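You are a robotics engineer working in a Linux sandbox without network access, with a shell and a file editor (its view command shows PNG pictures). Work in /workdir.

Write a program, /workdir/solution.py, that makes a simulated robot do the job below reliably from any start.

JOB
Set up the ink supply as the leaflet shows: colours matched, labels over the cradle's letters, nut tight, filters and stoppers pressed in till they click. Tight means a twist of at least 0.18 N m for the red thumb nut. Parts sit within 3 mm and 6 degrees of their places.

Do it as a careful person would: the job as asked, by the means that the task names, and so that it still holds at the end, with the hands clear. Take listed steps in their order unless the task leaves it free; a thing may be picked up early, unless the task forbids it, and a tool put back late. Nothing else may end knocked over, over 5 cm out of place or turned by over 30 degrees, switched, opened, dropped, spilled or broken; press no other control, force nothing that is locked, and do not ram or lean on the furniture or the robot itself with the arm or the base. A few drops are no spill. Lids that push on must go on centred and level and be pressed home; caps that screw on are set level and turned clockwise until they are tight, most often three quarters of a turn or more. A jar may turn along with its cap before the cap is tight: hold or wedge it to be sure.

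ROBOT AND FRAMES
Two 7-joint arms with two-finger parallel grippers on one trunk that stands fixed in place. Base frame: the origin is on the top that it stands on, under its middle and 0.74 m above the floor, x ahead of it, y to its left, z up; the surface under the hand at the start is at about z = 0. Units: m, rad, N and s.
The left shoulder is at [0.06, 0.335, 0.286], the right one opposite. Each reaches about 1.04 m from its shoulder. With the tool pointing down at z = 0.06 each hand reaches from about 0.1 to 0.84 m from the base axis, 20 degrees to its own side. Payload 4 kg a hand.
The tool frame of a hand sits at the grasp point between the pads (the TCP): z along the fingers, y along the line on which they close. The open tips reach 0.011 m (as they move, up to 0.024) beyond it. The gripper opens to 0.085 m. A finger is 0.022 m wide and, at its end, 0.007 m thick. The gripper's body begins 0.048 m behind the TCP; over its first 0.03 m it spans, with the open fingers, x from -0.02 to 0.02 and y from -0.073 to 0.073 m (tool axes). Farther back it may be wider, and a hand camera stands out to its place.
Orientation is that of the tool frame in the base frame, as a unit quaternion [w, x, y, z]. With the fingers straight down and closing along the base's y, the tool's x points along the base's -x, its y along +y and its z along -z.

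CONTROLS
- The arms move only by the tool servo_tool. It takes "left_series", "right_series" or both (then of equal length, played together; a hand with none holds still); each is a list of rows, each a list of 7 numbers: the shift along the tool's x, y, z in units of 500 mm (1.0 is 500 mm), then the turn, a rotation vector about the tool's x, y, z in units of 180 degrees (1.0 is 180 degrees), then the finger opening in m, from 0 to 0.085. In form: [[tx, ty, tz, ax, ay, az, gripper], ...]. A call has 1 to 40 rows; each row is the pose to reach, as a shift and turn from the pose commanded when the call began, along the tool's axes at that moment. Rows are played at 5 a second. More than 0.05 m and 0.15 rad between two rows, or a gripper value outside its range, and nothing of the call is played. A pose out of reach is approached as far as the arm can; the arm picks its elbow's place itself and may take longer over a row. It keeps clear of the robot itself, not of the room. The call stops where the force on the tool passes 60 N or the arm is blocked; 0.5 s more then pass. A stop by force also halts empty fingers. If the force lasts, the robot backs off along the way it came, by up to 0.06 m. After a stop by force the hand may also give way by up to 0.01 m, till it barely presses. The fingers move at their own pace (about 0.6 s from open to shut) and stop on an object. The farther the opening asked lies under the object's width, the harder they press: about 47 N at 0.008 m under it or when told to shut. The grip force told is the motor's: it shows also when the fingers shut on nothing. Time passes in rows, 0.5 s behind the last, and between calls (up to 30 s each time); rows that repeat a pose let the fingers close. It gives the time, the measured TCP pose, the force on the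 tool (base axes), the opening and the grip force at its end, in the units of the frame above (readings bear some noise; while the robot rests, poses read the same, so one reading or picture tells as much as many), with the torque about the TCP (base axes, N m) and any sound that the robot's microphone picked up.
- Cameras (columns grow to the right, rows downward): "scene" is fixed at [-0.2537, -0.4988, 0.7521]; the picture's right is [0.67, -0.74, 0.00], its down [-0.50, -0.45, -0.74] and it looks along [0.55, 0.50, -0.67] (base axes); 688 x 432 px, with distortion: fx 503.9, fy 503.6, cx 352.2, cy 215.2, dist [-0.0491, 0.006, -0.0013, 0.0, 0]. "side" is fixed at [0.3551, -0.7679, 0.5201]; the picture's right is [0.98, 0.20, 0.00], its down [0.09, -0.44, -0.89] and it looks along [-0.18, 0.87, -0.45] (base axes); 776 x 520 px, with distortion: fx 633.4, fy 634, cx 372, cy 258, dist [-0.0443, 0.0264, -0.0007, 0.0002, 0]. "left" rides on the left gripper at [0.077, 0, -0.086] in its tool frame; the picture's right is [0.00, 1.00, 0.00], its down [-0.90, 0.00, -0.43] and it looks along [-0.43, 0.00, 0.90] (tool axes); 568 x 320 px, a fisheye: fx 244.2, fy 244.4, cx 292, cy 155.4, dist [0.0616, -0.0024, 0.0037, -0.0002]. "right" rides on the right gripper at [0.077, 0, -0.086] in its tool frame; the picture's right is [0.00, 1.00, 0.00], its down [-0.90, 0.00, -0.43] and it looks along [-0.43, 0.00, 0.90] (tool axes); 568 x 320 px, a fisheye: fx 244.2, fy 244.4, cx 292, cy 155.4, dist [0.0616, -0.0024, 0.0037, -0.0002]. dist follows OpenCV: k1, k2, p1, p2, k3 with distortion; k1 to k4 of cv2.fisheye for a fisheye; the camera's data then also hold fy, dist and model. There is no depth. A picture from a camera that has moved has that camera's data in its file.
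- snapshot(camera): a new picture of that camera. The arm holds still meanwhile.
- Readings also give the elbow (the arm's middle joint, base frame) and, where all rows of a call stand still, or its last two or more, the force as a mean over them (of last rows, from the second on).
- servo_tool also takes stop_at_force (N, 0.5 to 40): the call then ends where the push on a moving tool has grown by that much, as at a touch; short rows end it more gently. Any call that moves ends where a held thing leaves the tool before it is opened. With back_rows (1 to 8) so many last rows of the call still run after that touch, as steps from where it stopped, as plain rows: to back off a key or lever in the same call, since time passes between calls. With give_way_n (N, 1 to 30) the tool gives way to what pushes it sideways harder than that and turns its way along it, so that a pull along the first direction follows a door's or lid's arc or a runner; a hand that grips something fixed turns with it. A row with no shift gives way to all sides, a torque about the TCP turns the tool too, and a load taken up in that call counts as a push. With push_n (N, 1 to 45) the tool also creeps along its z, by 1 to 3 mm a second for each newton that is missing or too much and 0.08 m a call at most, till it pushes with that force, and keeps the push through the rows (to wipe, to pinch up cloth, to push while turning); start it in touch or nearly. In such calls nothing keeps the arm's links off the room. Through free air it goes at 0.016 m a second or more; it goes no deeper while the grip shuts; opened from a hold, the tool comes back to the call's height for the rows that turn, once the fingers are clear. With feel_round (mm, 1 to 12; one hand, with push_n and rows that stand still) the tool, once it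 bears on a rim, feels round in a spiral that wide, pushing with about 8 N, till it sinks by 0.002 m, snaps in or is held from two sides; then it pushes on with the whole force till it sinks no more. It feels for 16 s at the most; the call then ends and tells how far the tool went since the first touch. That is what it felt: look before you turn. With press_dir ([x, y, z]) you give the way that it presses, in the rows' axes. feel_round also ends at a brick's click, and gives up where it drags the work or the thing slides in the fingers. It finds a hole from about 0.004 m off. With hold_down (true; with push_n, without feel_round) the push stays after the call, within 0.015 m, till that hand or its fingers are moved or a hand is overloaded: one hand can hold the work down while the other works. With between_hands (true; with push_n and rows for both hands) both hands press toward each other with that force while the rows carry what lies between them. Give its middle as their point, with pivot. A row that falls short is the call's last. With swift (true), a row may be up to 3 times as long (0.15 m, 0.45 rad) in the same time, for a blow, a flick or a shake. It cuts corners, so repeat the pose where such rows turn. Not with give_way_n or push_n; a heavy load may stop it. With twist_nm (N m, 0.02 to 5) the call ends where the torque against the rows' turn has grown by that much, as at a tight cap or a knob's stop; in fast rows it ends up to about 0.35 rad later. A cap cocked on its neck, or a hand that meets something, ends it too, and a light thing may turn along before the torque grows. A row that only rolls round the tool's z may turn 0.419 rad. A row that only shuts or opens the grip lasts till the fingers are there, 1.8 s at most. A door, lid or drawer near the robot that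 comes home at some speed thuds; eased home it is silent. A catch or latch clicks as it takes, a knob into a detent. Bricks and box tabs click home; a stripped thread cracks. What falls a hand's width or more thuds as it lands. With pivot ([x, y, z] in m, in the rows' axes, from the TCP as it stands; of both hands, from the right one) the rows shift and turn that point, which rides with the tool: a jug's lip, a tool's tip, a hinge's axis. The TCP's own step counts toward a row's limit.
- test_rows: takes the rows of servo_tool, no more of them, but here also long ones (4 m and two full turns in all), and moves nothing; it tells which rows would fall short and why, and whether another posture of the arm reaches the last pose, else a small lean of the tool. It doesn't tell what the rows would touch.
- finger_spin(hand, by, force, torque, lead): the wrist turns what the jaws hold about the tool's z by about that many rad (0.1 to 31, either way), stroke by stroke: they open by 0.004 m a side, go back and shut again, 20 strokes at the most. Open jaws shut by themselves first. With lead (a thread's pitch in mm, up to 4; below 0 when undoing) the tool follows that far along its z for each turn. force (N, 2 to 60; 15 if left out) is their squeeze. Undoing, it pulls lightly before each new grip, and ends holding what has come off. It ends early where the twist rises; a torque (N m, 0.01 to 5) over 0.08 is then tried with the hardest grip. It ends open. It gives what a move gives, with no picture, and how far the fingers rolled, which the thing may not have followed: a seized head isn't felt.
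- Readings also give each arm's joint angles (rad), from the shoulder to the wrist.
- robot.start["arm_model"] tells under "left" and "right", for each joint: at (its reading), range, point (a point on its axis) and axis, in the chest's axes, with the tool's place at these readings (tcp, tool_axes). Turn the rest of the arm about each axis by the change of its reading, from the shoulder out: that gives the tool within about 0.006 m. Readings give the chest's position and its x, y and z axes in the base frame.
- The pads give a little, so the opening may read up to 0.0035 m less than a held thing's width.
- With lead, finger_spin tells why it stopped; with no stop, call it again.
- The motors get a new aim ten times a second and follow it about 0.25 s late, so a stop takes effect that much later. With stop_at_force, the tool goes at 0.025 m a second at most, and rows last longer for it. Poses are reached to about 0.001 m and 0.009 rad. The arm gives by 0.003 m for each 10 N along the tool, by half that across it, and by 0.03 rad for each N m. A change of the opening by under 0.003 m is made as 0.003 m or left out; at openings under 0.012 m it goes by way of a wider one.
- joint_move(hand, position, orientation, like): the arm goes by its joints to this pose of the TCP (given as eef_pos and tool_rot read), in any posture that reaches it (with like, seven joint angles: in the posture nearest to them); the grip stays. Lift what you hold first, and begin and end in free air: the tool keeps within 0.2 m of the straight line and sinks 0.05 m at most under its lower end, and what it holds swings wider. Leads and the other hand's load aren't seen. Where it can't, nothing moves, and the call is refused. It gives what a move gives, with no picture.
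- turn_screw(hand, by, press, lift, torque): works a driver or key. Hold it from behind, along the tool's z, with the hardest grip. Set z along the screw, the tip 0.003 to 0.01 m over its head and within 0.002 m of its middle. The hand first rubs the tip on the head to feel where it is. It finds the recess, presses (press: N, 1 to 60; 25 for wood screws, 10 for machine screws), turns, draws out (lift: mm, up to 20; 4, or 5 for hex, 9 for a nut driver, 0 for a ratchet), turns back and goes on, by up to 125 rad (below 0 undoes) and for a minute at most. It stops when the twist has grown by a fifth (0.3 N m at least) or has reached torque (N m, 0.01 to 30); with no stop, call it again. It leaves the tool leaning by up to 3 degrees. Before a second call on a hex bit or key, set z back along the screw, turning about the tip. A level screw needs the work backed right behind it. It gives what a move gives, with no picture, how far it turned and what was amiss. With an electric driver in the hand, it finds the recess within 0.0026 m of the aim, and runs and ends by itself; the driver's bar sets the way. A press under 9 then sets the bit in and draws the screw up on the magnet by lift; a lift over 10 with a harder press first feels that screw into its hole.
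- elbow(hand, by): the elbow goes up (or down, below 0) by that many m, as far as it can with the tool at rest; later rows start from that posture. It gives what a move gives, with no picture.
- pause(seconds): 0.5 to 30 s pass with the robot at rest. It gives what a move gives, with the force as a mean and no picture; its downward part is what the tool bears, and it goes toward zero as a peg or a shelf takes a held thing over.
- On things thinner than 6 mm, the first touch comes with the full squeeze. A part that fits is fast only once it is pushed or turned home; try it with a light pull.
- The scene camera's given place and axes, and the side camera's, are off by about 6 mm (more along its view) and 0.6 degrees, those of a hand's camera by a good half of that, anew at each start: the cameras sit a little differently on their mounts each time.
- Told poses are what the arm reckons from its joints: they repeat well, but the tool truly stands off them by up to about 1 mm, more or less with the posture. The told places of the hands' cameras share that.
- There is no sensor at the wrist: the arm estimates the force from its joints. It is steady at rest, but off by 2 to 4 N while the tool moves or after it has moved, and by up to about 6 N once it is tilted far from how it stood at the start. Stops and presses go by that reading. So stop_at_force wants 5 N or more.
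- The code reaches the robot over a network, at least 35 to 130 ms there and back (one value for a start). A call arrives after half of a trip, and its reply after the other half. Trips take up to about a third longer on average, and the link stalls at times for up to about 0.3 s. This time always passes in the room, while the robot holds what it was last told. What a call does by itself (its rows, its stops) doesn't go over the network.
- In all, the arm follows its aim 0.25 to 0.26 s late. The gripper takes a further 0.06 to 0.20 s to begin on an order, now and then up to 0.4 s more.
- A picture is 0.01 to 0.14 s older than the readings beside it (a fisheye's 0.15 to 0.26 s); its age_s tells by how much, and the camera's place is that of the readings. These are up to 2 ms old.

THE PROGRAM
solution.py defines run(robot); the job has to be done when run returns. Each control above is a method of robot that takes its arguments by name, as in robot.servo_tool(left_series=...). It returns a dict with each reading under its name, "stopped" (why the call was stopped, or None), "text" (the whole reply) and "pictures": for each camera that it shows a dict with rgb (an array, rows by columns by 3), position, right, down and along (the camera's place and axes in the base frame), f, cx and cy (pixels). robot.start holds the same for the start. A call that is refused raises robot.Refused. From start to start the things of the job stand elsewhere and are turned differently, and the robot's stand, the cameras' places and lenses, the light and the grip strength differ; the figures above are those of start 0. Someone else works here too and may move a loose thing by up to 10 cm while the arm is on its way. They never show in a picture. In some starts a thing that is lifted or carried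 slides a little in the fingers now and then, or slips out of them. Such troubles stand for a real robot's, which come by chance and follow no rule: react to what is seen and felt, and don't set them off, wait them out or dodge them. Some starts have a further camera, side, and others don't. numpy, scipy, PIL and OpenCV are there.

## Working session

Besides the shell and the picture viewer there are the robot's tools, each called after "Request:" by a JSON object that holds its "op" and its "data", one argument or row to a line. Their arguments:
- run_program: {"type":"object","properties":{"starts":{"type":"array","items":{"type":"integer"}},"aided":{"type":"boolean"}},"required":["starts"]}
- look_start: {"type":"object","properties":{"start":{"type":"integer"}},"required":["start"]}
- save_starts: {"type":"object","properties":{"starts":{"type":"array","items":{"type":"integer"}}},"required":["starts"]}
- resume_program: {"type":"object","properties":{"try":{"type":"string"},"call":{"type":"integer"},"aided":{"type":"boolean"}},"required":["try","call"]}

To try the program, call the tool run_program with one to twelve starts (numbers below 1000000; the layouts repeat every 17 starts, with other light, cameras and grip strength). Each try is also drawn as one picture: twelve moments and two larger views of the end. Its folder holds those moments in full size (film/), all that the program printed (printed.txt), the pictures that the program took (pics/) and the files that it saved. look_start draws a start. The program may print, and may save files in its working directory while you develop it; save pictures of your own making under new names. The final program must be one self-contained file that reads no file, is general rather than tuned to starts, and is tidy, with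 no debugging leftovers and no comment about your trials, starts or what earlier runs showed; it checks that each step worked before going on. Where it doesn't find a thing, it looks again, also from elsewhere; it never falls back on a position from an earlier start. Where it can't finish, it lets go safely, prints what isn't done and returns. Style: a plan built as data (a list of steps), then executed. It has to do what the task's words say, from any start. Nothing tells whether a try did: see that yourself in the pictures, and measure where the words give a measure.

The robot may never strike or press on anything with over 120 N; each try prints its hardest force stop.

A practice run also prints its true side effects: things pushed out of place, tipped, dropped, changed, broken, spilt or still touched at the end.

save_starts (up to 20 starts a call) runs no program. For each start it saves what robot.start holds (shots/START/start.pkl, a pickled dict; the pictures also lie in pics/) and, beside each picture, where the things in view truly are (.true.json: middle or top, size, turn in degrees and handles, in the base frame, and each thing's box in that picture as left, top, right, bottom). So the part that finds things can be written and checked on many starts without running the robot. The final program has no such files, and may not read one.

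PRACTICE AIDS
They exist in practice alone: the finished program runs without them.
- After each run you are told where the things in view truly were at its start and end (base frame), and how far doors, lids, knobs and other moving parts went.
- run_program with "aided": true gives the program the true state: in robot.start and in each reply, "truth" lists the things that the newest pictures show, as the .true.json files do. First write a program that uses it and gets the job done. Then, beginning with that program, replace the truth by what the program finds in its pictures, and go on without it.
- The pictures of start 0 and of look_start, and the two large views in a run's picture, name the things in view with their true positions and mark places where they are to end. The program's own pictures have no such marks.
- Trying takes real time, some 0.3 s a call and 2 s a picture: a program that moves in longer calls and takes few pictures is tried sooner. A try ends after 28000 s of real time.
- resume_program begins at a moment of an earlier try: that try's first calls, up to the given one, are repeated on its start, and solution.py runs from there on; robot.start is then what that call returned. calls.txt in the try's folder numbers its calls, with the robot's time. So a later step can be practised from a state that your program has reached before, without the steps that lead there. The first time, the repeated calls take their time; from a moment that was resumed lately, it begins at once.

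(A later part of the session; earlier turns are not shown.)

```bash
cd /workdir && cat src/g_grips.py
```

```text
# ---------------------------------------------------------------- choosing how to move a part

@dataclass(eq=False)
class Grip:
    tool: Pose              # the tool in the part's frame
    width: float
    cost: float
    final: bool = True      # whether the part can be fitted in this grip, not just moved
    margin: float = 0.012   # how much wider the fingers are on their way to the part
    give: float = 0.0       # how much narrower the part may get by turning between them

    @property
    def opening(self):
        return self.width + self.margin


@dataclass
class Transfer:
    cost: float = np.inf
    arm: Arm = None
    start: Pose = None
    grip: Grip = None
    goal: Pose = None
    final: bool = False     # whether the goal is the part's seat, or only a rest on the way


def stances(kind, pose):
    """The frames that describe the part equally well; a lying round part has its x upward."""
    if kind in (BAR, NUT) and pose.R[2, 2] < 0:
        pose = pose @ OVERTURN
    if not kind.round:
        return [pose]
    if lies(pose):
        return [pose @ upright((0, 0, 0), np.arctan2(pose.R[2, 1], pose.R[2, 0]))]
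    return [pose @ spin for spin in spins(12)]


def grips_at(tips, pointing, closing, width, cost, *more):
    """The two grips, camera to either side, that put the middle between the finger tips at `tips`."""
    return [Grip(Pose(np.c_[np.cross(y, pointing), y, pointing], tips - pointing * tip_reach(width)), width, cost, *more)
            for y in (closing, -closing)]


def leaning_grips(kind, lean, along, corner, cost):
    """Grips across a round part with the hand leaning from its z toward its x.

    The edge of the tips crosses the axis `along` it toward -z, `corner` from that edge's far end."""
    pointing, edge = -np.cos(lean) * Z - np.sin(lean) * X, np.cos(lean) * X - np.sin(lean) * Z
    return grips_at(-along * Z + (11 * MM - corner) * edge, pointing, Y, 2 * kind.radius, cost)


@lru_cache(None)
def lying_grips(kind):
    """Grips from the upper end of a plug that lies on its side; they let it be stood up."""
    grips = []
    for lean in np.array([33, 41, 50, 62, 75, 89]) * DEG:
        for along, spare, cost in ((2.2, 2, 0.8), (2.2, 3.5, 1.4), (0, 2, 2.3)):
            corner = (kind.radius - spare * MM) / np.cos(lean)
            beyond = max(corner - 22 * MM, 0) * np.sin(lean)
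            grips += leaning_grips(kind, lean, along * MM + beyond, corner, cost + abs(lean - 40 * DEG))
    return grips


@lru_cache(None)
def standing_grips(kind):
    if kind is NUT:
        return [leaning_grips(kind, 0, along * MM, 11 * MM, 0.3 * (4 - along))[0] for along in (4, 1)]
    return [grip for lean, along, corner in ((0, 2.2, 11), (0.3, 2, 17), (0.55, 1, 17.5))
            for grip in leaning_grips(kind, lean, along * MM, corner * MM, 2 * lean)]


def pinches(kind, pose):
    """Grips from any side on a round part, however it lies; they are good only for moving it."""
    points, grips, up = kind.shape.solids.skin(0.001), [], pose.R[2]
    for heading in np.arange(0, 180, 15) * DEG:
        closing = turn(up * heading) @ unit(np.cross(up, Z) if lies(pose) else np.cross(up, X))
        across = points @ closing
        width = np.ptp(across)
        touches = np.array([points[side * across > (side * across).max() - 0.4 * MM].mean(0) for side in (1, -1)])
        skew = angle(touches[0] - touches[1], closing)
        for lean in np.array([0, 15, -15, 28, -28, 40, -40, 52, -52]) * DEG if skew < 0.5 else []:
            pointing = turn(closing * lean) @ -up
            edge = np.cross(closing, pointing)
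            play = 8.5 * MM - np.ptp(touches @ edge) / 2
            for depth, aside, margin in itertools.product((4.5, 2.7), (0, 1, -1), (12, 7)):
                tips = touches.mean(0) + pointing * (np.ptp(touches @ pointing) / 2 + depth * MM) + aside * play * edge
                cost = 2 + 3 * skew + abs(lean) + 0.7 * abs(aside) + 0.4 * (4.5 - depth) + 0.2 * (12 - margin)
                grips += grips_at(tips, pointing, closing, width, cost, False, margin * MM, width - 2 * kind.radius)
    return grips


@lru_cache(None)
def tank_grips():
    """By the upper end, to fit it; or anywhere else, from any side, to move it."""
    grips, ways = [], ((Y, 0.048), (X, 0.030))
    for (closing, width), lean, depth in itertools.product(ways, np.arange(-60, 61, 15) * DEG, (14, 5)):
        pointing = turn(closing * lean) @ -Z
        grips += grips_at((28 * Z + depth * pointing) * MM, pointing, closing, width, 2 * abs(lean) + (14 - depth) / 10)
    for (closing, width), lean, z in itertools.product(ways, np.arange(0, 360, 22.5) * DEG, (0, 18, -18, 36, -36)):
        pointing = turn(closing * lean) @ -Z
        for depth, margin in ((10, 12), (-2, 12), (-2, 7), (-13, 12))[:4 if closing is X else 3]:
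            cost = 1 + abs(z) / 24 + (10 - depth) / 20 + 0.2 * (12 - margin)
            tips = (z * Z + depth * pointing) * MM
            if abs(tips[2] - 0.006 * pointing[2]) < 0.038:
                grips += grips_at(tips, pointing, closing, width, cost, False, margin * MM)
    return grips


@lru_cache(None)
def bar_grips():
    """Across its width; or across its height, so as to tip it back when it lies on its side."""
    grips = []
    for x, lean in itertools.product((0, 0.02, -0.02, 0.053, -0.053), (0, 0.25, -0.25, 0.5, -0.5)):
        cost = 20 * abs(x) + 4 * abs(lean)
        grips += grips_at(x * X + (8 * abs(np.sin(lean)) - 3) * MM * Z, turn(Y * lean) @ -Z, Y, 0.014, cost)
        for side in (Y, -Y):
            grips += grips_at(x * X + 2 * MM * side, turn(Z * lean) @ side, Z, 0.010, cost, False)
    return grips


def grips_for(kind, pose, final):
    """(frame, grip) for each grip on a part that has this pose; with `final`, only those that it can be fitted in."""
    frames = stances(kind, pose)
    if not kind.round:
        grips = tank_grips() if kind is TANK else bar_grips()
    elif lies(pose):
        grips = [] if kind is NUT else lying_grips(kind)
    else:
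        grips = standing_grips(kind) if frames[0].R[2, 2] > 0 else []
    spare = [(frames[0], grip) for grip in pinches(kind, frames[0])] if kind.round and not final else []
    return [(frame, grip) for frame in frames for grip in grips if grip.final or not final] + spare


def rest_attitudes(kind, pose):
    """(cost, turn) for the ways in which a part may be put down, to be taken afresh."""
    if kind in PLUGS:
        return [(0, spin.R @ turn(-Y * np.pi / 2)) for spin in spins(10)]
    if kind is NUT:
        return [(0, spin.R @ R) for spin in spins(8) for R in (np.eye(3), OVERTURN.R)]
    rests = [(0, spin.R) for spin in spins(8)]
    if kind is TANK and pose.R[2, 2] < 0.8:
        axis = np.argmax(np.abs(pose.R[2, :2]))
        rests += [(2, spin.R @ swing(pose.R[:, axis] * np.sign(pose.R[2, axis]), Z) @ pose.R) for spin in spins(8)]
    if kind is BAR and lies(pose):
        rests += [(2, spin.R @ turn(X * roll)) for spin in spins(4) for roll in (0.6, -0.6)]
    return rests


def crowding(obstacles, own, tool, grip):
    """How tight it is for the hand to come down to a grip, or to leave it; infinite where it would touch."""
    room = obstacles.gap(hand_body(grip.width).placed(tool))
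    for lift in (0, 0.015, 0.035, 0.06):
        if room < 1.2 * MM:
            return np.inf
        hand = hand_body(grip.opening).placed(tool.shifted(lift * Z))
        room = min(room, obstacles.gap(hand), own.gap(hand))
    return np.inf if room < 1.2 * MM else max(1 - room / 0.004, 0)


class Planner:
    """Chooses the arm, the grip and the goal for the next move of one part."""

    def __init__(self, pilot, bench, part):
        self.pilot, self.bench, self.part = pilot, bench, part
        self.obstacles, self.body = bench.obstacles(part), shape_body(part.kind.shape)
        turns = spins({TANK: 1, BAR: 2, NUT: 12}.get(part.kind, 24))
        self.seat = bench.place_of(part)
        self.seats = [(0, self.seat @ spin) for spin in turns]
        if part.kind in PLUGS:      # a plug may be let go half way in, where the fingers cannot follow it
            self.seats += [(4, pose.shifted(3.7 * MM * Z)) for _, pose in self.seats]
        self.seating = lru_cache(None)(lambda arm, grip: self.placing(arm, grip, self.seats, arm.joints))

    def plan(self, afresh=False):
        """The move to the part's seat, or else to a rest from where that is possible."""
        best = Transfer() if afresh else self.fitting(self.ways(True))
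        if best.cost > 7:
            ways = self.ways(False)
            for rests in self.rests() if ways else []:
                best = min(best, self.resting(ways, rests), key=lambda move: move.cost)
                if best.cost < ways[0][0] + 7:
                    break
        if best.arm is None:
            raise Trouble(f"no way of moving the {self.part.name} is clear")
        return best

    def in_place(self, grip):
        """How to get at the part with this grip where it sits in its seat."""
        frames = [(0, self.seat.shifted(Z * (self.part.pose.p[2] - self.seat.p[2])) @ spin) for spin in spins(12)]
        moves = []
        for arm in self.pilot.crew:
            cost, frame = self.placing(arm, grip, frames, arm.joints)
            moves.append(Transfer(cost + 0.8 * (arm is not self.pilot.active), arm, frame, grip))
        best = min(moves, key=lambda move: move.cost)
        if best.start is None:
            raise Trouble(f"the {self.part.name} cannot be got at")
        return best

    def ways(self, final):
        """The ways of having the part in a hand: as it is held already, or else by taking it where it lies."""
        arm = self.pilot.carrier
        if arm is None:
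            return self.pickings(self.part.pose, final)
        grip = replace(arm.grasp, tool=arm.hold.inv())
        return [(0, arm, None, grip, arm.joints)] * (grip.final or not final)

    def pickings(self, pose, final):
        """(cost, arm, start, grip, joint angles) for each way of taking the part at this pose, easiest first."""
        obstacles, own = self.bench.obstacles(self.part, pose.p), self.body.placed(pose)
        ways = []
        for start, grip in sorted(grips_for(self.part.kind, pose, final), key=lambda item: item[1].cost):
            tool = start @ grip.tool
            arms = [arm for arm in self.pilot.crew if tool.R[2, 2] < -0.3 and len(arm.chain.postures(tool)[0])]
            cost = grip.cost + crowding(obstacles, own, tool, grip) if arms else np.inf
            for arm in arms if cost < np.inf else []:
                strain, q = self.pilot.ease(arm, tool, hand_body(grip.width), arm.joints)
                ways += [(cost + strain + 0.8 * (arm is not self.pilot.active), arm, start, grip, q)] * int(strain < np.inf)
            if len(ways) > 400:
                break
        return sorted(ways, key=lambda way: way[0])

    def placing(self, arm, grip, goals, before, best=(np.inf, None)):
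        """The easiest of the (cost, pose) goals for the part held in this grip, with its whole cost."""
        hand = hand_body(grip.width, self.part, grip.tool.inv())
        for cost, goal in goals:
            tool = goal @ grip.tool
            if cost < best[0] and tool.R[2, 2] < (-0.3 if lies(goal) else 0.1):
                cost += arm.chain.postures(tool)[1].min(initial=np.inf) / 2
                cost += crowding(self.obstacles, self.body.placed(goal), tool, grip) if cost < best[0] else 0
                cost += self.pilot.ease(arm, tool, hand, before)[0] / 2 if cost < best[0] else 0
                best = (cost, goal) if cost < best[0] else best
        return best

    def fitting(self, ways):
        """The best move to the seat by one of these ways of taking the part."""
        best = Transfer()
        for cost, arm, start, grip, _ in ways:
            more, goal = self.seating(arm, grip) if cost < best.cost else (np.inf, None)
            if cost + more < best.cost:
                best = Transfer(cost + more, arm, start, grip, Pose(goal.R, self.seat.p), True)
        return best

    def resting(self, ways, rests):
        """The best move to one of the rests; the search ends once a few are known."""
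        best, patience = Transfer(), np.inf
        for cost, arm, start, grip, q in ways:
            more, goal = self.placing(arm, grip, rests, q, (best.cost - cost, None))
            if goal is not None:
                best, patience = Transfer(cost + more, arm, start, grip, goal), min(patience, 40)
            patience -= 1
            if patience < 0:
                break
        return best

    def onward(self, pose):
        """What it would cost to fit the part from this pose; at most the price of yet another rest."""
        return min(self.fitting(self.pickings(pose, True)).cost, 10)

    def rests(self):
        """Lists of (cost, pose) at which the part may be put down, one list for each place."""
        kind, pose = self.part.kind, self.part.pose or self.pilot.carrier.load_pose
        for spot in self.free_spots():
            flat = [(cost, Pose(R, spot + Z * kind.height(R))) for cost, R in rest_attitudes(kind, pose)]
            flat = [(cost + self.onward(rest), rest) for cost, rest in flat]
            rests = [(cost + 400 * drop, rest.shifted(Z * drop)) for cost, rest in flat for drop in (0, 0.003, 0.006)]
            yield sorted(rests, key=lambda rest: rest[0])

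    def free_spots(self):
        """Places on the board with the most room round them."""
        bench, spots = self.bench, []
        grid = bench.board([(x, y, BOARD_TOP) for x in np.arange(-0.1, 0.11, 0.02) for y in np.arange(-0.26, 0.27, 0.02)])
        room = (bench.screens(self.part) + bench.room() + BOARD.solids[1:].placed(bench.board)).distance(grid + 0.008 * Z)
        needed = min(np.linalg.norm(self.body.points, axis=1).max() + 0.008, 0.9 * room.max())
        for k in np.argsort(0.1 * np.linalg.norm(grid - (0.4, 0, 0), axis=1) - np.minimum(room, 0.1)):
            if room[k] > needed and all(np.linalg.norm(grid[k] - spot) > 0.07 for spot in spots):
                spots.append(grid[k])
        return spots[:4]
```

```bash
cd /workdir && cat src/h_finder.py
```

```text
# ---------------------------------------------------------------- finding things

SEEN = 0.22     # the least score of a fit that counts
LOW = 0.058     # what is spotted higher than this lies on top of something
ANY_WAY = [(0, 0), (180, 0), (30, 15), (-30, 15), (90, 10), (-90, 10)]
# Distance and (heading, pitch) choices of the pictures that tell how a camera sits on its mount.
LENS_VIEWS = [(0.33, ANY_WAY), (0.2, [(0, 15), (-25, 25)]), (0.2, [(90, 25), (-90, 25), (60, 30), (-60, 30)]),
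              (0.2, [(180, 15), (150, 10), (-150, 10)])]
LENS_VIEWS_AFAR = [(0.2, [(heading + aside, pitch) for pitch in (35, 48) for aside in (0, 12, -12)])
                   for heading in (-90, -50, -130, 90, 50, 130)]
# Rounds of searching: the camera's height, and the spots that it looks at, from the board's middle.
ROUNDS = [(0.3, [(0.01, 0.33), (-0.04, 0.17), (0.03, 0), (0.03, -0.17), (0.01, -0.34), (-0.11, -0.33), (-0.11, -0.16)]),
          (0.29, [(x, s * y) for x, s in ((0.1, 1), (-0.12, -1)) for y in (-0.4, -0.2, 0, 0.15, 0.3)]),
          (0.38, [(x, s * y) for x, s in ((-0.25, 1), (0, -1), (0.18, 1)) for y in (-0.6, -0.3, 0, 0.3, 0.5)])]


class Finder:
    """Keeps the bench up to date from pictures."""

    def __init__(self, pilot, bench):
        self.pilot, self.bench = pilot, bench
        self.surveyed = False
        self.mirages = []       # places where a part seemed to be and was not

    def survey(self):
        """Find the board and the cradle, learn how the cameras sit, and find the parts; once."""
        bench, pilot = self.bench, self.pilot
        if self.surveyed:
            return
        pilot.crew = list(pilot.arms)
        self.find_board()
        views = self.sweep(*ROUNDS[0])
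        self.find_cradle(views)
        for arm in (pilot.active, pilot.other(pilot.active)):
            views += self.tune_lens(arm)
        self.read_letters(views)
        self.search(bench.parts, [view for view in views if any(view.lens is arm.lens for arm in pilot.crew)])
        self.surveyed = True

    def find_board(self):
        views = []
        for x, y in ((0.33, 0.15), (0.33, -0.3), (0.4, -0.05), (0.3, -0.6), (0.3, 0.5)):
            views += self.pilot.gaze(np.array([x, y, 0]), 0.52, ANY_WAY)
            fit = find_board(views) if len(views) > 1 else None
            if fit:
                self.bench.board = fit.pose
                return
        raise Trouble("the kit board is not to be seen")

    def sweep(self, height, spots):
        return [view for x, y in spots for view in self.pilot.gaze(self.bench.board.p + (x, y, 0), height, ANY_WAY)]

    def tune_lens(self, arm):
        """Calibrate this arm's camera on the cradle; an arm that cannot get there is left out of the work."""
        bench, middle = self.bench, self.bench.cradle((0, 0, 0.04))
        views = []
        for distance, ways in LENS_VIEWS + LENS_VIEWS_AFAR:
            views += self.pilot.gaze(middle, distance, ways, [arm]) if len(views) < 4 else []
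        if len(views) < 3:
            self.pilot.crew = [other for other in self.pilot.crew if other is not arm]
            return []
        things = [(CRADLE, bench.cradle, bench.screens(cradle=False)), (BOARD, bench.board, bench.screens())]
        bench.cradle, bench.board = (upright((*pose.p[:2], z), pose.yaw)
                                     for pose, z in zip(calibrate(arm.lens, views, things), (BOARD_TOP, 0)))
        return views

    def fit_cradle(self, guess, views):
        """The fit of the cradle from this guess, with the fitted parts taken along as screens."""
        shift = guess @ (self.bench.cradle or guess).inv()
        screens = sum((part.kind.shape.solids.placed(shift @ part.pose) for part in self.bench.parts if part.fitted), TRUNK)
        nearest = sorted(views, key=lambda view: view.pixel_size(guess.p))[:4]
        fit = refine(CRADLE, guess, nearest, freedom((8, 8, 0.3), (0.03, 0.03, 5)), screens, (6, 4, 3, 2, 2))
        return Fit(upright((*fit.pose.p[:2], BOARD_TOP), fit.pose.yaw), fit.support, fit.count)

    def find_cradle(self, views):
        """Find the cradle by its slots or by a tank in it; its letters face the way they did, if that is known."""
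        bench = self.bench
        guesses = cradle_guesses(views, bench.board)
        if bench.cradle:
            guesses = [bench.cradle] + [g if g.R[:, 0] @ bench.cradle.R[:, 0] > 0 else g @ HALF_TURN for g in guesses]
        for tank in [part for part in bench.parts if part.fitted and part.kind is TANK and part.colour != "black"][:2]:
            for point, yaw in itertools.product(self.candidates(tank, views, [0.09], TRUNK)[:1], np.arange(-42, 43, 6)):
                guesses.append(upright((*point[:2], tank.pose.p[2]), bench.cradle.yaw + yaw * DEG) @ tank.seat.inv())
        best = max((self.fit_cradle(guess, views) for guess in guesses), key=lambda fit: fit.support)
        if best.support < 0.15:
            raise Trouble("the cradle is not to be seen")
        bench.move_cradle(best.pose)

    def read_letters(self, views):
        """Settle which long side of the cradle bears the coloured letters."""
        cradle, views = self.bench.cradle, list(views)
        for side in (90, -90, 60, -120, None):
            votes = letter_votes(cradle, views) - letter_votes(cradle @ HALF_TURN, views)
            if abs(votes) > 0.6:
                self.bench.cradle = cradle if votes > 0 else cradle @ HALF_TURN
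                return
            if side:
                ways = [(cradle.yaw / DEG + side + aside, pitch) for aside in (0, 30, -30) for pitch in (35, 22)]
                views += self.pilot.gaze(cradle((0, 0, 0.03)), 0.33, ways)
        raise Trouble("the cradle's letters are not to be seen")

    def search(self, wanted, views=None):
        """Look over the table, farther afield each round, till the wanted parts are found; check the rest as well."""
        bench, seen = self.bench, []
        for number, (height, spots) in enumerate(ROUNDS):
            seen += views if views and not number else self.sweep(height, spots)
            self.find_cradle(seen)
            for part in bench.parts:
                if part.pose and not part.fitted and 0 < self.confirm(part, seen, part.pose).support < 0.6 * SEEN:
                    part.pose = None
            for part in bench.parts:
                if part.pose is None and all(arm.load is not part for arm in self.pilot.arms):
                    self.spot(part, seen, wide=number > 0)
            if all(part.pose for part in wanted):
                return

    def spot(self, part, views, wide):
        bench = self.bench
        known = bench.screens(part).grown(3 * MM) + (Solids() if wide else bench.room().grown(-0.01))
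        heights = (0.025, 0.055, 0.085) if part.kind is TANK else (0.008, 0.017, 0.026, 0.06, 0.112)
        merit = SEEN
        for point in self.candidates(part, views, heights, known)[:10 if wide else 6]:
            fit = self.recognise(part, views, point)
            doubts = sum(other is part.kind and np.linalg.norm(place - fit.pose.p) < 0.015 for other, place in self.mirages)
            if fit.support * 0.7 ** doubts > merit:
                part.pose, merit = fit.pose, fit.support * 0.7 ** doubts
            if merit > 0.42:
                break

    def candidates(self, part, views, heights, known):
        """Points, likeliest first, at which the views agree on a patch of the part's colour outside what is known."""
        kind, board, cell = part.kind, self.bench.board.p, 0.003
        xs, ys = board[0] + np.arange(-0.45, 0.3, cell), board[1] + np.arange(-0.7, 0.6, cell)
        images = [(view, view.likeness(part.colour, kind.size), view.shadow(known)) for view in views]
        astray = np.hypot(np.maximum(np.abs(xs - board[0]) - 0.14, 0)[:, None], np.maximum(np.abs(ys - board[1]) - 0.31, 0))
        spread, found = (0.011 if kind in (TANK, BAR) else 0.004) / cell, []
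        for z in heights:
            flat = [view.plan_view(image, z, xs, ys, hidden) for view, image, hidden in images]
            share = sum(image * valid for image, valid in flat) / (sum(valid for _, valid in flat) + 1.0)
            merit = cv2.GaussianBlur(share ** 2, (0, 0), spread) - 0.7 * cv2.GaussianBlur(share ** 2, (0, 0), 3 * spread)
            for i, j in np.argwhere((merit == cv2.dilate(merit, np.ones((7, 7)))) & (merit > 0.015)):
                point = np.array([xs[i], ys[j], z])
                gap = known.distance([point])[0]
                if gap > -3 * MM and (z < LOW or part.fitted or gap < 0.4 * kind.size + 0.01):
                    found.append((merit[i, j] / (1 + astray[i, j] / 0.05), point))
        points = []
        for _, point in sorted(found, key=lambda item: -item[0]):
            if all(np.linalg.norm(point - other) > kind.slack + 0.01 for other in points):
                points.append(point)
        return points

    def evidence(self, part, views, point):
        """The nearest views that show the point, each with its image of what speaks for the part and against it."""
        screens = self.bench.screens(part)
        views = [view for view in views if view.sees(point[None], screens)[0]]
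        return [(view, (view.likeness(part.colour, part.kind.size) - 0.4) * ~in_front(view, screens, point))
                for view in sorted(views, key=lambda view: view.pixel_size(point))[:5]]

    def scored(self, part, evidence, guess, stiffness):
        """The fit from this guess, scored by its edges and its colour together."""
        shape, views = part.kind.shape, [view for view, _ in evidence]
        fit = refine(shape, guess, views, stiffness, self.bench.screens(part), (4, 3, 2.5, 2, 2))
        return Fit(fit.pose, 1e-3 + fit.support * np.sqrt(max(coverage(shape, fit.pose, evidence), 0)), fit.count)

    def confirm(self, part, views, guess):
        """The fit from a pose at which the part has been seen; its score is zero if no view shows the place."""
        evidence = self.evidence(part, views, guess.p)
        return self.scored(part, evidence, guess, freedom((2, 2, 0.3), (0.5, 0.5, 3))) if evidence else Fit(guess, 0.0, 0)

    def rested(self, kind, pose):
        """The pose laid exactly on the surface under it, or None if it is far from standing or lying flat there."""
        axis = np.argmax(np.abs(pose.R[2]))
        up = pose.R[:, axis] * np.sign(pose.R[2, axis])
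        if kind.round and lies(pose):
            up = unit(Z - pose.R[:, 2] * pose.R[2, 2])
        R = swing(up, Z) @ pose.R
        heights = self.bench.levels(pose.p) + kind.height(R)
        z = heights[np.abs(heights - pose.p[2]).argmin()]
        return Pose(R, (*pose.p[:2], z)) if angle(up, Z) < 28 * DEG and abs(z - pose.p[2]) < 6 * MM else None

    def polished(self, part, evidence, guess):
        """The fit from this guess, or the one flat on the surface if that does about as well."""
        fit = self.scored(part, evidence, guess, freedom(4, 8))
        flat = self.rested(part.kind, fit.pose)
        flat = flat and self.scored(part, evidence, flat, freedom((4, 4, 0.2), (0.1, 0.1, 8)))
        return flat if flat and flat.support > 0.85 * fit.support else fit

    def recognise(self, part, views, point):
        """The best fit of the part near the point, however it lies."""
        kind, evidence = part.kind, self.evidence(part, views, point)
        if len(evidence) < 2:
            return Fit(upright(point), 0.0, 0)
        floors = np.r_[self.bench.levels(point), 0.012]
        if point[2] > LOW:
            floors = point[2] - np.linspace(0.003, 0.5 * kind.size + 0.005, 8)
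        guesses = silhouettes(kind.shape, kind.attitudes, point, kind.slack, floors, evidence)
        flat = [guess for guess in guesses if np.abs(guess.R[2]).max() > 0.99]
        fits = [self.scored(part, evidence, guess, freedom(4, 8)) for guess in guesses[:6] + flat[:2] + [part.pose] if guess]
        best = max(fits, key=lambda fit: fit.support)
        return max((self.polished(part, evidence, best.pose @ twin) for twin in (Pose(), kind.twin) if twin),
                   key=lambda fit: fit.support + (0.1 * self.label_votes(part, fit.pose, views) if kind is TANK else 0))

    def label_votes(self, tank, pose, views):
        return label_votes(pose, views, self.bench.screens(tank))

    def close_views(self, part):
        """Pictures of the part from close by; of a tank, such that a narrow side shows."""
        def wish(sights):
            return 4 * max(0.35 - np.abs(sights @ part.pose.R[:, 1]).max(), 0) * (part.kind is TANK)

        return self.pilot.watch(part.middle, (0.15, 0.19, 0.25) if part.kind.round else (0.2, 0.24, 0.3), part, wish)

    def locate(self, part):
        """Find out exactly how a loose part lies, searching for it if it is not where it was."""
        for _ in range(4):
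            if part.pose is None:
                self.search([part])
            if part.pose is None:
                break
            views = self.close_views(part)
            fit = self.recognise(part, views, part.middle)
            if fit.support > SEEN:
                moved = np.linalg.norm(fit.pose.p - part.pose.p) > 0.008
                part.pose = fit.pose
                if not moved:
                    return views + (self.tell_ends(part) if part.kind is FILTER else [])
            else:
                self.mirages.append((part.kind, part.pose.p))
                part.pose = None
        raise Trouble(f"the {part.name} is not to be found")

    def tell_ends(self, part):
        """Settle which end of a lying filter is the longer, chamfered one, from very close and side on."""
        axis, views, votes = part.pose.R[:, 2], [], 0.0
        heading, screens = np.arctan2(axis[1], axis[0]) / DEG, self.bench.screens(part)
        for distance, side in itertools.product((0.065, 0.085, 0.11), (90, -90)) if lies(part.pose) else []:
            ways = [(heading + side + aside, pitch) for pitch in (35, 22, 5) for aside in (0, 20, -20)]
            for view in self.pilot.gaze(part.pose.p, distance, ways, aside=0.42, screens=screens):
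                here, turned = (refine(part.kind.shape, part.pose @ twin, [view], freedom((2, 2, 0.5), (1, 1, 4)), screens,
                                       (7, 4, 3, 2, 2)) for twin in (Pose(), OVERTURN))
                views, votes = views + [view], votes + here.support - turned.support
            if len(views) >= 3 or len(views) and abs(votes) > 0.09:
                break
        if votes < 0:
            part.pose = part.pose @ OVERTURN
        return views

    def view_cradle(self):
        """Pictures of the cradle from its two long sides and from above."""
        cradle, views = self.bench.cradle, []
        for side, pitches in ((90, (40, 25)), (-90, (40, 25)), (0, (0, 12))):
            ways = [(cradle.yaw / DEG + side + aside, pitch) for aside in (0, 30, -30, 60, -60) for pitch in pitches]
            views += self.pilot.gaze(cradle((0, 0, 0.085)), 0.21, ways if side else ANY_WAY)
        return views

    def inspect(self, parts):
        """Look the fitted parts over, the doubtful ones from close by; returns those that are not in their seats."""
        bench, views = self.bench, self.view_cradle()
        bench.move_cradle(self.fit_cradle(bench.cradle, views).pose)
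        for part in parts:
            backward = part.kind is TANK and self.label_votes(part, part.pose, views) < 0
            if backward or self.confirm(part, views, part.pose).support < SEEN:
                part.fitted = False
                self.locate(part)
                if bench.sits(part, 3 * MM):
                    part.pose, part.fitted = bench.place_of(part), True
        return [part for part in parts if not part.fitted]

    def in_hand(self, arm, view):
        """See how the load really sits between the pads; it may have slid or turned there."""
        shape, tool, taken = arm.load.kind.shape, view.tool, arm.grasp.tool.inv()
        stiffness, screens, best = freedom((0.8, 0.4, 0.8), (0.5, 3, 0.5), tool.R), self.bench.screens(), (-np.inf, None)
        for dx, dz, tilt in itertools.product((0, 3, -3), (0, 3, 6, -3), (0, 9, -9)):
            start = tool @ Pose(turn(Y * tilt * DEG), (dx * MM, 0, dz * MM)) @ arm.hold
            fit = refine(shape, tool @ taken, [view], stiffness, screens, (4, 3, 2, 2), start)
            merit = fit.support * (1 - 0.025 * np.hypot(dx, dz) - 0.005 * abs(tilt))
            best = max(best, (merit, fit), key=lambda item: item[0])
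        arm.hold = tool.inv() @ best[1].pose
        return best[1]

    def base_in(self, view, arm):
        """The pose, as this view shows it, of the cradle or tank that the arm's load goes into."""
        bench, part = self.bench, arm.load
        load = part.kind.shape.solids.grown(1.5 * MM).placed(arm.load_pose)
        fit = refine(CRADLE, bench.cradle, [view], freedom((2, 2, 0.7), (0.15, 0.15, 1)), bench.screens(cradle=False) + load,
                     (7, 5, 3.5, 2.5, 2, 2))
        if part.base is None:
            return fit.pose
        guess = fit.pose @ bench.cradle.inv() @ part.base.pose
        return refine(TANK.shape, guess, [view], freedom((0.8, 0.8, 0.4), (0.2, 0.2, 0.7)), bench.screens(part.base) + load,
                      (4, 3, 2, 2)).pose
```

```bash
cd /workdir && cat src/i_fitter.py
```

```text
# ---------------------------------------------------------------- handling the parts

HOVER = 0.04        # the hand takes its last look from this far over a grip
SQUEEZE = 0.008     # the fingers are sent this far under a part's width
TOUCH = 7           # newtons that count as a touch
HARDEST = 48        # newtons beyond which a plug is not pressed further
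TIGHT = 0.35        # the twist, in N m, to which the nut is driven
PATIENCE = 9        # how often the work on one part may go wrong


class Fitter:
    """Does the steps of the leaflet.  Each of them checks its own work and may be tried again."""

    def __init__(self, robot):
        self.bench = Bench()
        self.pilot = Pilot(robot, self.bench)
        self.finder = Finder(self.pilot, self.bench)
        self.setbacks = Counter()

    def carry_out(self, step):
        """Fit the step's parts, putting off those that give trouble, and look them over; whether all went well."""
        parts = [part for part in self.bench.parts if part.kind in step.kinds]
        while True:
            todo = [self.pilot.carrier.load] if self.pilot.carrier else [part for part in parts if not part.fitted]
            part = min(todo, key=self.setbacks.__getitem__, default=None)
            if self.setbacks[part] > PATIENCE:
                return False
            try:
                self.finder.survey()
                if part:
                    step.action(self, part)
                    part.pose, part.fitted = self.bench.place_of(part), True
                elif missed := self.finder.inspect(parts):
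                    self.setbacks.update(missed)
                else:
                    return True
            except Trouble as trouble:
                print(f"{step.text}: {trouble}")
                self.setbacks[part] += 1
                self.recover()

    def recover(self):
        """Take stock of what the working hand holds, and lift it clear of whatever it was at."""
        arm = self.pilot.active
        with suppress(Trouble):
            arm.grip(arm.opening, rest=3)
            if arm.load and arm.width - arm.opening < 2.5 * MM:
                arm.load = None
            elif arm.load and not arm.holds:
                arm.grasp = replace(arm.grasp, width=arm.width, final=False)
            arm.glide(raised(arm.pose, arm.body(arm.opening)), stride=0.01)

    def stand_down(self):
        """Put down what is still held, and take both hands away from the work."""
        for _ in range(2):
            with suppress(Trouble):
                if arm := self.pilot.carrier:
                    self.put_down(Planner(self.pilot, self.bench, arm.load).plan(afresh=True))
        with suppress(Trouble):
            if arm := self.pilot.carrier:
                arm.shift(-Z * arm.pose.p[2], stride=0.008, stop_at_force=TOUCH)
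                self.let_go(arm)
        for arm in self.pilot.arms:
            with suppress(Trouble):
                self.pilot.park(arm)

    # ------------------------------------------------------------ the three ways of fitting a part

    def set_down(self, part):
        """A tank into its slot, or the bar over the post."""
        self.set_in(part)
        if self.pilot.carrier:
            self.let_go(self.pilot.carrier)

    def screw_on(self, nut):
        """The nut onto the post, and round till it is tight on the bar."""
        short = self.set_in(nut)
        if not self.pilot.carrier:
            self.take(nut, Planner(self.pilot, self.bench, nut).in_place(standing_grips(NUT)[0]))
        arm, tight = self.pilot.carrier, False
        home = arm.pose.p[2] - short
        try:
            while not tight and arm.pose.p[2] > home - 6 * MM:
                before = arm.pose.p[2]
                tight = "torque" in (arm.spin(31, TIGHT)["stopped"] or "")
                if not tight and before - arm.pose.p[2] < 0.3 * MM:
                    break
            cocked = tight and arm.pose.p[2] - home > 4 * MM
            if cocked:
                arm.spin(-4, 2 * TIGHT)
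        finally:
            self.let_go(arm)
        if cocked or not tight:
            raise Trouble("the nut did not run down tight on the bar")

    def plug_in(self, plug):
        """A filter or a stopper into its port, pressed till it clicks: in the grip, or else with the finger tips."""
        short, arm = self.set_in(plug), self.pilot.carrier
        clicked = arm is not None and short < 2 * MM and self.press(arm)
        if arm:
            self.let_go(arm)
        if not clicked and not self.prod(plug):
            raise Trouble(f"the {plug.name} did not click")

    # ------------------------------------------------------------ fetching

    def set_in(self, part):
        """Bring the part into its seat, unless it is there, and keep hold of it; how far short of home it then is."""
        doubtful = self.setbacks[part] % 3 == 2
        for _ in range(5):
            if not self.pilot.carrier:
                self.finder.locate(part)
            seated = not self.pilot.carrier and self.bench.sits(part, part.kind.proud)
            if seated and not doubtful:
                return part.pose.p[2] - self.bench.place_of(part).p[2]
            move = Planner(self.pilot, self.bench, part).plan(doubtful and bool(seated or self.pilot.carrier))
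            if not self.pilot.carrier:
                self.take(part, move)
                self.lift(move.arm, seated)
            if move.final:
                return self.insert(move.arm, self.offer(move))
            self.put_down(move)
            doubtful = False
        raise Trouble(f"the {part.name} cannot be taken in a way that lets it be fitted")

    def take(self, part, move):
        """Shut the fingers on the part, after a last look that it is still there."""
        arm, grip = move.arm, move.grip
        tool = move.start @ grip.tool
        self.pilot.travel(arm, tool.shifted(HOVER * Z), grip.opening, tool)
        fit = self.finder.confirm(part, [arm.look()], move.start)
        with self.pilot.noting_snag(arm, tool):
            if 0 < fit.support < 0.5 * SEEN:
                raise Trouble(f"the {part.name} is no longer where it was")
            tool = tool.shifted(fit.pose.p - move.start.p)
            arm.glide(tool.shifted(0.022 * Z))
            arm.glide(tool, stride=0.003, stop_at_force=TOUCH)
            if arm.pose.gap(tool)[0] > 3 * MM:
                raise Trouble(f"the fingers met something on their way to the {part.name}")
            arm.grip(grip.width - grip.give - SQUEEZE, rest=3)
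            arm.load, arm.hold = part, grip.tool.inv().shifted(arm.pose.inv()(tool.p) * [1, 0, 1])
            arm.grasp = replace(grip, tool=arm.hold.inv())
            if not arm.holds:
                self.let_go(arm)
                raise Trouble(f"the fingers did not close rightly on the {part.name}")
        part.pose = None

    def lift(self, arm, gently):
        """Raise the load off what it rests on; out of its own seat only `gently`, since it may be fast there."""
        start = arm.pose
        stopped = arm.shift(HOVER * Z, stride=0.004, stop_at_force=8 if gently else 25)["stopped"]
        self.check_hold(arm)
        if stopped:
            arm.glide(start, stride=0.003, stop_at_force=TOUCH)
            part = self.let_go(arm)
            part.fitted = bool(gently)
            raise Trouble(f"the {part.name} holds fast")

    @staticmethod
    def check_hold(arm):
        if not arm.holds:
            raise Trouble(f"the {arm.load.name} is not in the fingers")

    @staticmethod
    def let_go(arm):
        """Open the fingers and draw them up off the load, which stays where it is."""
        part, arm.load.pose, arm.load = arm.load, arm.load_pose, None
        arm.grip(arm.grasp.opening, rest=2)
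        arm.shift(HOVER * Z, stride=0.01)
        return part

    def put_down(self, move):
        arm = move.arm
        tool = move.goal @ arm.hold.inv()
        self.pilot.travel(arm, tool.shifted(HOVER * Z), None, tool)
        self.check_hold(arm)
        arm.glide(tool.shifted(-1 * MM * Z), stride=0.003, stop_at_force=TOUCH)
        self.check_hold(arm)
        self.let_go(arm)

    # ------------------------------------------------------------ aiming, lowering and pressing

    def offer(self, move):
        """Hold the load just over its seat; returns the seat as the hand's camera sees it."""
        arm, part = move.arm, move.arm.load
        seat, tool = self.bench.base_of(part).inv() @ move.goal, move.goal @ arm.hold.inv()
        gap = max(POST_TOP * MM + BOARD_TOP - (move.goal.p[2] + part.kind.foot + part.kind.depth), 0) + 0.012
        self.pilot.travel(arm, tool.shifted(Z * (part.kind.depth + gap)), None, tool)
        goal = self.sight(arm, seat)
        if self.miss(arm, goal) > 2 * MM:
            self.hover(arm, goal, gap)
        for _ in range(3):
            self.hover(arm, goal, 4 * MM)
            goal = self.sight(arm, seat)
            if self.miss(arm, goal) < 1.5 * MM:
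                break
        for gap in (3, 2, 1.5, 2, 1.5):
            self.hover(arm, goal, gap * MM)
            if gap < 3 and self.miss(arm, goal) < 0.4 * MM:
                break
        return goal

    def sight(self, arm, seat):
        """Where the load has to go, by one picture that shows both it and its seat."""
        self.check_hold(arm)
        view = arm.look()
        self.finder.in_hand(arm, view)
        goal = self.finder.base_in(view, arm) @ seat
        if arm.load.kind.round:
            goal = Pose(swing(arm.load_pose.R[:, 2], goal.R[:, 2]) @ arm.load_pose.R, goal.p)
        return goal

    @staticmethod
    def miss(arm, goal):
        """How far the load's foot is from the line down to its goal."""
        foot = arm.load.kind.foot * Z
        return np.linalg.norm((arm.load_pose(foot) - goal(foot))[:2])

    @staticmethod
    def hover(arm, goal, gap):
        """Bring the load over its goal, with its foot `gap` short of the first touch."""
        over = goal.shifted(Z * (arm.load.kind.depth + gap))
        descent = {"stride": 0.005, "stop_at_force": TOUCH} if arm.load_pose.p[2] > over.p[2] + 0.005 else {}
        if stopped := arm.glide(over @ arm.hold.inv(), rest=3, **descent)["stopped"]:
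            raise Trouble(f"the {arm.load.name} did not get over its seat ({stopped})")

    def lower(self, arm, goal):
        """Lower the load till it touches; how far short of the goal it then is."""
        short = arm.load_pose.p[2] - goal.p[2]
        reply = arm.shift(-Z * (short + 9 * MM), stride=0.001 if short < 0.02 else 0.002, stop_at_force=TOUCH)
        self.check_hold(arm)
        short = arm.load_pose.p[2] - goal.p[2]
        if not reply["stopped"] or short < -4 * MM:
            raise Trouble(f"the {arm.load.name} met no seat")
        return short

    def insert(self, arm, goal):
        """Lower the load into its seat, feeling for the way in if it lands on the rim; how far short it stays."""
        with self.pilot.noting_snag(arm, goal @ arm.hold.inv()):
            short = self.lower(arm, goal)
            if short > arm.load.kind.proud:
                arm.glide(arm.pose, rest=4, push_n=9, feel_round=4, press_dir=(-arm.pose.R[2]).tolist())
                short = self.lower(arm, goal)
            if short > arm.load.kind.proud:
                raise Trouble(f"the {arm.load.name} caught on its way in")
        return short

    @staticmethod
    def press(arm):
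        """Push straight down, harder and harder, till there is a click; whether there was one."""
        clicked, pushes = False, 0
        while not clicked and pushes < 12 and arm.read("ft_force")[2] < HARDEST:
            reply = arm.shift(-2.5 * MM * Z, rest=2)
            clicked, pushes = any(word in (reply.get("heard") or "") for word in ("snap", "click")), pushes + 1
            if reply["stopped"]:
                return clicked
        while arm.read("ft_force")[2] > TOUCH and pushes:
            arm.shift(2.5 * MM * Z, rest=1)
            pushes -= 1
        return clicked

    def prod(self, plug):
        """Press on a plug that stands in its port with the tips of the shut fingers; whether it clicked."""
        top = shape_body(plug.kind.shape).points[:, 2].max()
        grip = grips_at((top + 5 * MM) * Z, -Z, Y, 0.0, 0.0, False, 0.0)[0]
        move = Planner(self.pilot, self.bench, plug).in_place(grip)
        arm, tool = move.arm, move.start @ grip.tool
        self.pilot.travel(arm, tool.shifted(0.015 * Z), 0.0, tool)
        home = self.bench.place_of(plug).p[2] + top + tip_reach(0)
        arm.shift(Z * (home - 9 * MM - arm.pose.p[2]), stride=0.001, stop_at_force=TOUCH)
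        short = arm.pose.p[2] - home
        clicked = -3.5 * MM < short < plug.kind.proud and self.press(arm)
        arm.shift(HOVER * Z, stride=0.01)
        return clicked


# ---------------------------------------------------------------- the plan

@dataclass
class Step:
    text: str
    kinds: tuple            # the parts that have to be in their places after it
    action: Callable        # fits one of them


PLAN = [
    Step("stand the tanks in their slots, labels over the letters", (TANK,), Fitter.set_down),
    Step("lay the clamp bar over the post", (BAR,), Fitter.set_down),
    Step("tighten the thumb nut", (NUT,), Fitter.screw_on),
    Step("press the air filters into the narrow ports", (FILTER,), Fitter.plug_in),
    Step("press each stopper into the wide port of its colour", (FILTER, STOPPER), Fitter.plug_in),
]


def run(robot):
    fitter = Fitter(robot)
    undone = list(itertools.dropwhile(fitter.carry_out, PLAN))
    fitter.stand_down()
    for step in undone:
        print(f"Not done: {step.text}.")
    missing = [part.name for part in fitter.bench.parts if not part.fitted]
    print(f"Not in place: {', '.join(missing)}." if missing else "All parts of the ink supply are fitted.")
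```

```bash
cd /workdir && cat dev/trace.py dev/expbase.py dev/full.py dev/res.py dev/dbg.py dev/exp10.py dev/build.py dev/lg.sh dev/sub.py
```

```text
# ---- development tracing
import pickle, time, sys, traceback, builtins
np.set_printoptions(precision=2, suppress=True, linewidth=200)
_log = open('log.txt', 'w'); _T = {'n': 0, 'pics': [], 'truth': {}, 'clock': 0, 't0': time.time()}
def log(*a):
    _log.write('[%d %.0f] ' % (_T['n'], _T['clock']) + ' '.join(str(x) for x in a) + '\n'); _log.flush()
def fmt(P): return '%s z%s' % (P.p * 1000, P.R[:, 2]) + ' yaw %.1f' % (P.yaw / DEG)
def dfmt(P): return '%s mm %s deg' % (P.p * 1000, rotvec(P.R) / DEG)
class Spy:
    def __init__(s, robot): s.r = robot; s.start = robot.start; s.Refused = robot.Refused; s.last = robot.start
    def __getattr__(s, name):
        def f(**k):
            try: r = getattr(s.r, name)(**k)
            except s.r.Refused as e:
                log('  REFUSED', name, e, {a: np.array(b) for a, b in k.items() if a in ('position','orientation','like')}); _T['refused']=k; raise
            _T['n'] += 1
            if name == 'snapshot':
                c = k['camera']; p = dict(r['pictures'][c]); p.update(cam=c, n=_T['n'], truth=r.get('truth'), opening=s.last.get(c + '_gripper_width'),
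                    tool=(s.last.get(c + '_eef_pos'), s.last.get(c + '_tool_rot')))
                _T['pics'].append(p); log('  snap', c, '#%d' % (len(_T['pics']) - 1))
            elif name != 'test_rows':
                h = k.get('hand') or ('left' if 'left_series' in k else 'right'); s.last = r; _T['clock'] = r['clock']
                o = {a: b for a, b in k.items() if a not in ('left_series', 'right_series', 'position', 'orientation', 'like', 'hand')}
                extra = {a: (b[:90].replace('the force on the tool changed by as much as was asked','FORCE') if a == 'stopped' else b) for a, b in r.items() if not a.startswith(('left', 'right', 'chest', 'clock', 'text', 'pictures', 'truth', 'stopped ')) and b is not None}
                tail = [l for l in r['text'].split('\n') if l.strip() and not l.startswith(('left', 'right', 'chest', 'clock', 'stopped', 'heard'))]
                log('  ', name[:5], h[0], o or '', 'p', np.array(r[h + '_eef_pos']) * 1000, 'F', np.array(r[h + '_ft_force']).round(0), 'w %.1f' % (r[h + '_gripper_width'] * 1000),
                    ('q %s' % np.array(r[h + '_joint angles'])) if name == 'joint_move' or _T.get('q') else '', extra or '', tail or '')
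            return r
        return f
def save_log():
    pickle.dump(_T['pics'], open('log.pkl', 'wb')); log('real time %.0f' % (time.time() - _T['t0']))
def dump(F,name):
    b,pil=F.bench,F.pilot; d=lambda P:None if P is None else (P.R,P.p)
    pickle.dump(dict(n=_T['n'],board=d(b.board),cradle=d(b.cradle),parts=[(d(p.pose),p.fitted) for p in b.parts],
        arms=[(a.lens.error,a.lens.gains,a.opening,b.parts.index(a.load) if a.load else None,d(a.hold),a.grasp and (d(a.grasp.tool),a.grasp.width,a.grasp.cost,a.grasp.final,a.grasp.margin,a.grasp.give)) for a in pil.arms],
        crew=[pil.arms.index(a) for a in pil.crew],active=pil.arms.index(pil.active),start=_T['start']),open('s_%s.pkl'%name,'wb')); log('DUMPED',name,'call',_T['n'])
def restore(robot,path):
    s=pickle.load(open(path,'rb')); u=lambda x:None if x is None else Pose(*x); _T['start']=s['start']
    robot.start={**s['start'],**robot.start}; robot.last=robot.start
    F=Fitter(robot); b,pil=F.bench,F.pilot; b.board,b.cradle=u(s['board']),u(s['cradle'])
    for p,(P,f) in zip(b.parts,s['parts']): p.pose,p.fitted=u(P),f
    for a,(e,g,o,l,h,G) in zip(pil.arms,s['arms']):
        a.lens.error,a.lens.gains,a.opening,a.load,a.hold=e,g,o,None if l is None else b.parts[l],u(h); a.grasp=G and Grip(u(G[0]),*G[1:])
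    pil.active=pil.arms[s['active']]; pil.crew=[pil.arms[k] for k in s['crew']]; _T['n']=s['n']; F.finder.surveyed=True
    return F
def truths(name):
    T=_T['pics'][-1]['truth'] if _T['pics'] else None
    if not T: return []
    T=T if isinstance(T,list) else T['things']
    return [t for t in T if name in t['name']]
def tname(part):
    return {TANK:part.colour+' ink',BAR:'clamp bar',NUT:'nut',FILTER:'filter',STOPPER:part.colour+' stopper'}[part.kind]
def terr(part,pose):
    T=truths(tname(part))
    if not T or pose is None: return ''
    pts=shape_body(part.kind.shape).points; m=pose((pts.max(0)+pts.min(0))/2)
    t=min(T,key=lambda t:np.linalg.norm(t['centre']-m)); return 'ERR %s tilt %s/%.0f'%(((m-t['centre'])*1000).round(1),t['tilt'],angle(pose.R[:,2],Z)/DEG)
def wrap(cls,name,after,before=None):
    f=getattr(cls,name); static=isinstance(cls.__dict__[name],staticmethod)
    def g(*a,**k):
        x=before(*a,**k) if before else None
        t=time.time(); r=f(*a,**k); _T['dt']=time.time()-t
        after(r,x,*a,**k); return r
    setattr(cls,name,staticmethod(g) if static else g)
wrap(Finder,'tune_lens',lambda r,x,s,arm:log('lens',arm.hand,len(r),arm.lens.error[:3]*1000,arm.lens.error[3:]/DEG,'cradle',fmt(s.bench.cradle)))
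wrap(Finder,'read_letters',lambda r,x,s,v:log('letters: cradle',fmt(s.bench.cradle),[(t['centre'],t['yaw']) for t in truths('cradle')]))
wrap(Finder,'search',lambda r,x,s,w,v=None:log('search %.0fs:'%_T['dt'],[(p.name[:9],None if p.pose is None else (p.pose.p*1000).round().astype(int).tolist()) for p in s.bench.parts if not p.fitted]))
wrap(Finder,'locate',lambda r,x,s,p:log('located',p.name,fmt(p.pose),terr(p,p.pose)))
wrap(Finder,'confirm',lambda r,x,s,p,v,g:(len(v)==1 or _T.get('insp')) and log('confirm',p.name,'%.2f n %d'%(r.support,r.count),'moved',(r.pose.p-g.p)*1000,rotvec(r.pose.R@g.R.T)/DEG,terr(p,r.pose)))
wrap(Finder,'in_hand',lambda r,x,s,arm,v:log('in_hand %.2f n %d'%(r.support,r.count),'moved',(arm.hold.p-x.p)*1000,rotvec(arm.hold.R@x.R.T)/DEG,terr(arm.load,r.pose)),lambda s,arm,v:arm.hold)
wrap(Finder,'base_in',lambda r,x,s,v,arm:log('base_in',['%.2f/%d'%(f.support,f.count) for f in _T['fits'][-1-(arm.load.base is not None):]],'moved',(r.p-x.p)*1000,rotvec(r.R@x.R.T)/DEG,'load rel',dfmt((r@arm.load.seat).inv()@arm.load_pose)),lambda s,v,arm:s.bench.base_of(arm.load))
wrap(Planner,"plan",lambda r,x,s,*a,**k:log("plan %.0fs"%_T["dt"],s.part.name,r.arm.hand,"cost %.1f final %d lean %.0f"%(r.cost,r.final,angle(r.grip.tool.R[:,2],-Z)/DEG),"w %.1f+%.0f"%(r.grip.width*1000,r.grip.margin*1000),"goal",fmt(r.goal)))
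wrap(Fitter,'lower',lambda r,x,*a:log('lower: short %.1f'%(r*1000)))
_real_run=run
def run(robot):
    _T['start']={k:v for k,v in robot.start.items() if k!='pictures'}
    try: _run(Spy(robot))
    except Exception: log(traceback.format_exc())
    save_log()
def _after_action(r,x,s,part): log('FITTED',part.name,terr(part,s.bench.place_of(part))); _T['dump']=part
for _st in PLAN:
    def _mk(f):
        def g(s,part):
            f(s,part); log('FITTED',part.name); part.pose,part.fitted=s.bench.place_of(part),True; dump(s,'p%d'%s.bench.parts.index(part))
        return g
    _st.action=_mk(_st.action)
wrap(Fitter,'recover',lambda r,x,s:dump(s,'r%d'%_T['n']))
wrap(Fitter,'press',lambda r,x,arm:log('press:',r))
wrap(Finder,'survey',lambda r,x,s:x or dump(_T['F'],'survey'),lambda s:s.surveyed)
wrap(Finder,'inspect',lambda r,x,s,p:(log('inspect: missed',[q.name for q in r]),_T.update(insp=0)),lambda s,p:_T.update(insp=1))
wrap(Finder,'fit_cradle',lambda r,x,s,g,v:_T.get('insp') and log('fit_cradle %.2f'%r.support,(r.pose.p-g.p)*1000))
wrap(Finder,'label_votes',lambda r,x,s,t,p,v:_T.get('insp') and log('label %.1f'%r))
_init=Fitter.__init__
def _init2(s,robot): _init(s,robot); _T['F']=s
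Fitter.__init__=_init2
def print(*a): log('TROUBLE' if ': the' in a[0] or ': no' in a[0] or 'refused' in a[0] else 'SAYS',a[0].split(': ',1)[-1] if not a[0].startswith('Not') else a[0]); builtins.print(*a)
_refine=refine
def refine(shape,*a,**k):
    f=_refine(shape,*a,**k); _T['fits']=_T.get('fits',[])[-3:]+[f]; return f
def _run(robot): _real_run(robot)
def resumed(path,before=None):
    def go(robot):
        F=restore(robot,path)
        if before: before(F)
        undone=list(itertools.dropwhile(F.carry_out,[s for s in PLAN if any(not p.fitted for p in F.bench.parts if p.kind in s.kinds)])); F.stand_down(); log('UNDONE',[s.text for s in undone])
    return go
_route0=Pilot._route
def _route1(self,arm,target,onward,hand,obstacles):
    try: return _route0(self,arm,target,onward,hand,obstacles)
    except Trouble:
        log('ROUTE from',fmt(arm.pose),arm.joints,'to',fmt(target),'gaps',obstacles.gap(hand.placed(arm.pose)),obstacles.gap(hand.placed(target)),self.bench.obstacles(arm.load).gap(hand.placed(target)))
        q,s=arm.chain.postures(onward); log(len(q),q[np.argsort(s)[:3]],np.sort(s)[:3])
        for k in np.argsort(s)[:2]:
            J=arm.chain.place(q[k])[0]; log('forearm',obstacles.solids.distance(np.linspace(J[3],J[5],5)),arm.chain.follow(q[k],onward,raised(target,hand)))
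        raise
Pilot._route=_route1
_p0=Fitter.press; _cnt=[0]
def _p1(arm):
    if arm.load and arm.load.name in ('filter of the cyan tank','cyan stopper'): return False
    return _p0(arm)
Fitter.press=staticmethod(_p1)
_run=resumed('/workdir/runs/023_start20/s_over6.pkl')
import sys,glob
src=''.join(open(f).read() for f in sorted(glob.glob('/workdir/src/*.py')))
for t in sys.argv[1:]: src+='\n\n'+open(f'/workdir/dev/{t}.py').read()
open('/workdir/solution.py','w').write(src); compile(src,'solution.py','exec'); print(len(src.splitlines()),'lines')
#!/bin/bash
# lg.sh RUN [tail] [width]
grep -v -E "^\[[0-9 ]+\]  +(snap|joint.*\] *$|servo [lr]  p .* w [0-9.]+ *$)" /workdir/runs/$1*/log.txt | cut -c1-${3:-200} | tail -${2:-60}
def sub(p,*pairs):
    p=('/workdir/src/' if '/' not in p else '/workdir/')+p; s=open(p).read()
    for a,b in zip(pairs[::2],pairs[1::2]):
        assert s.count(a)==1,(p,a,s.count(a)); s=s.replace(a,b)
    open(p,'w').write(s)
```

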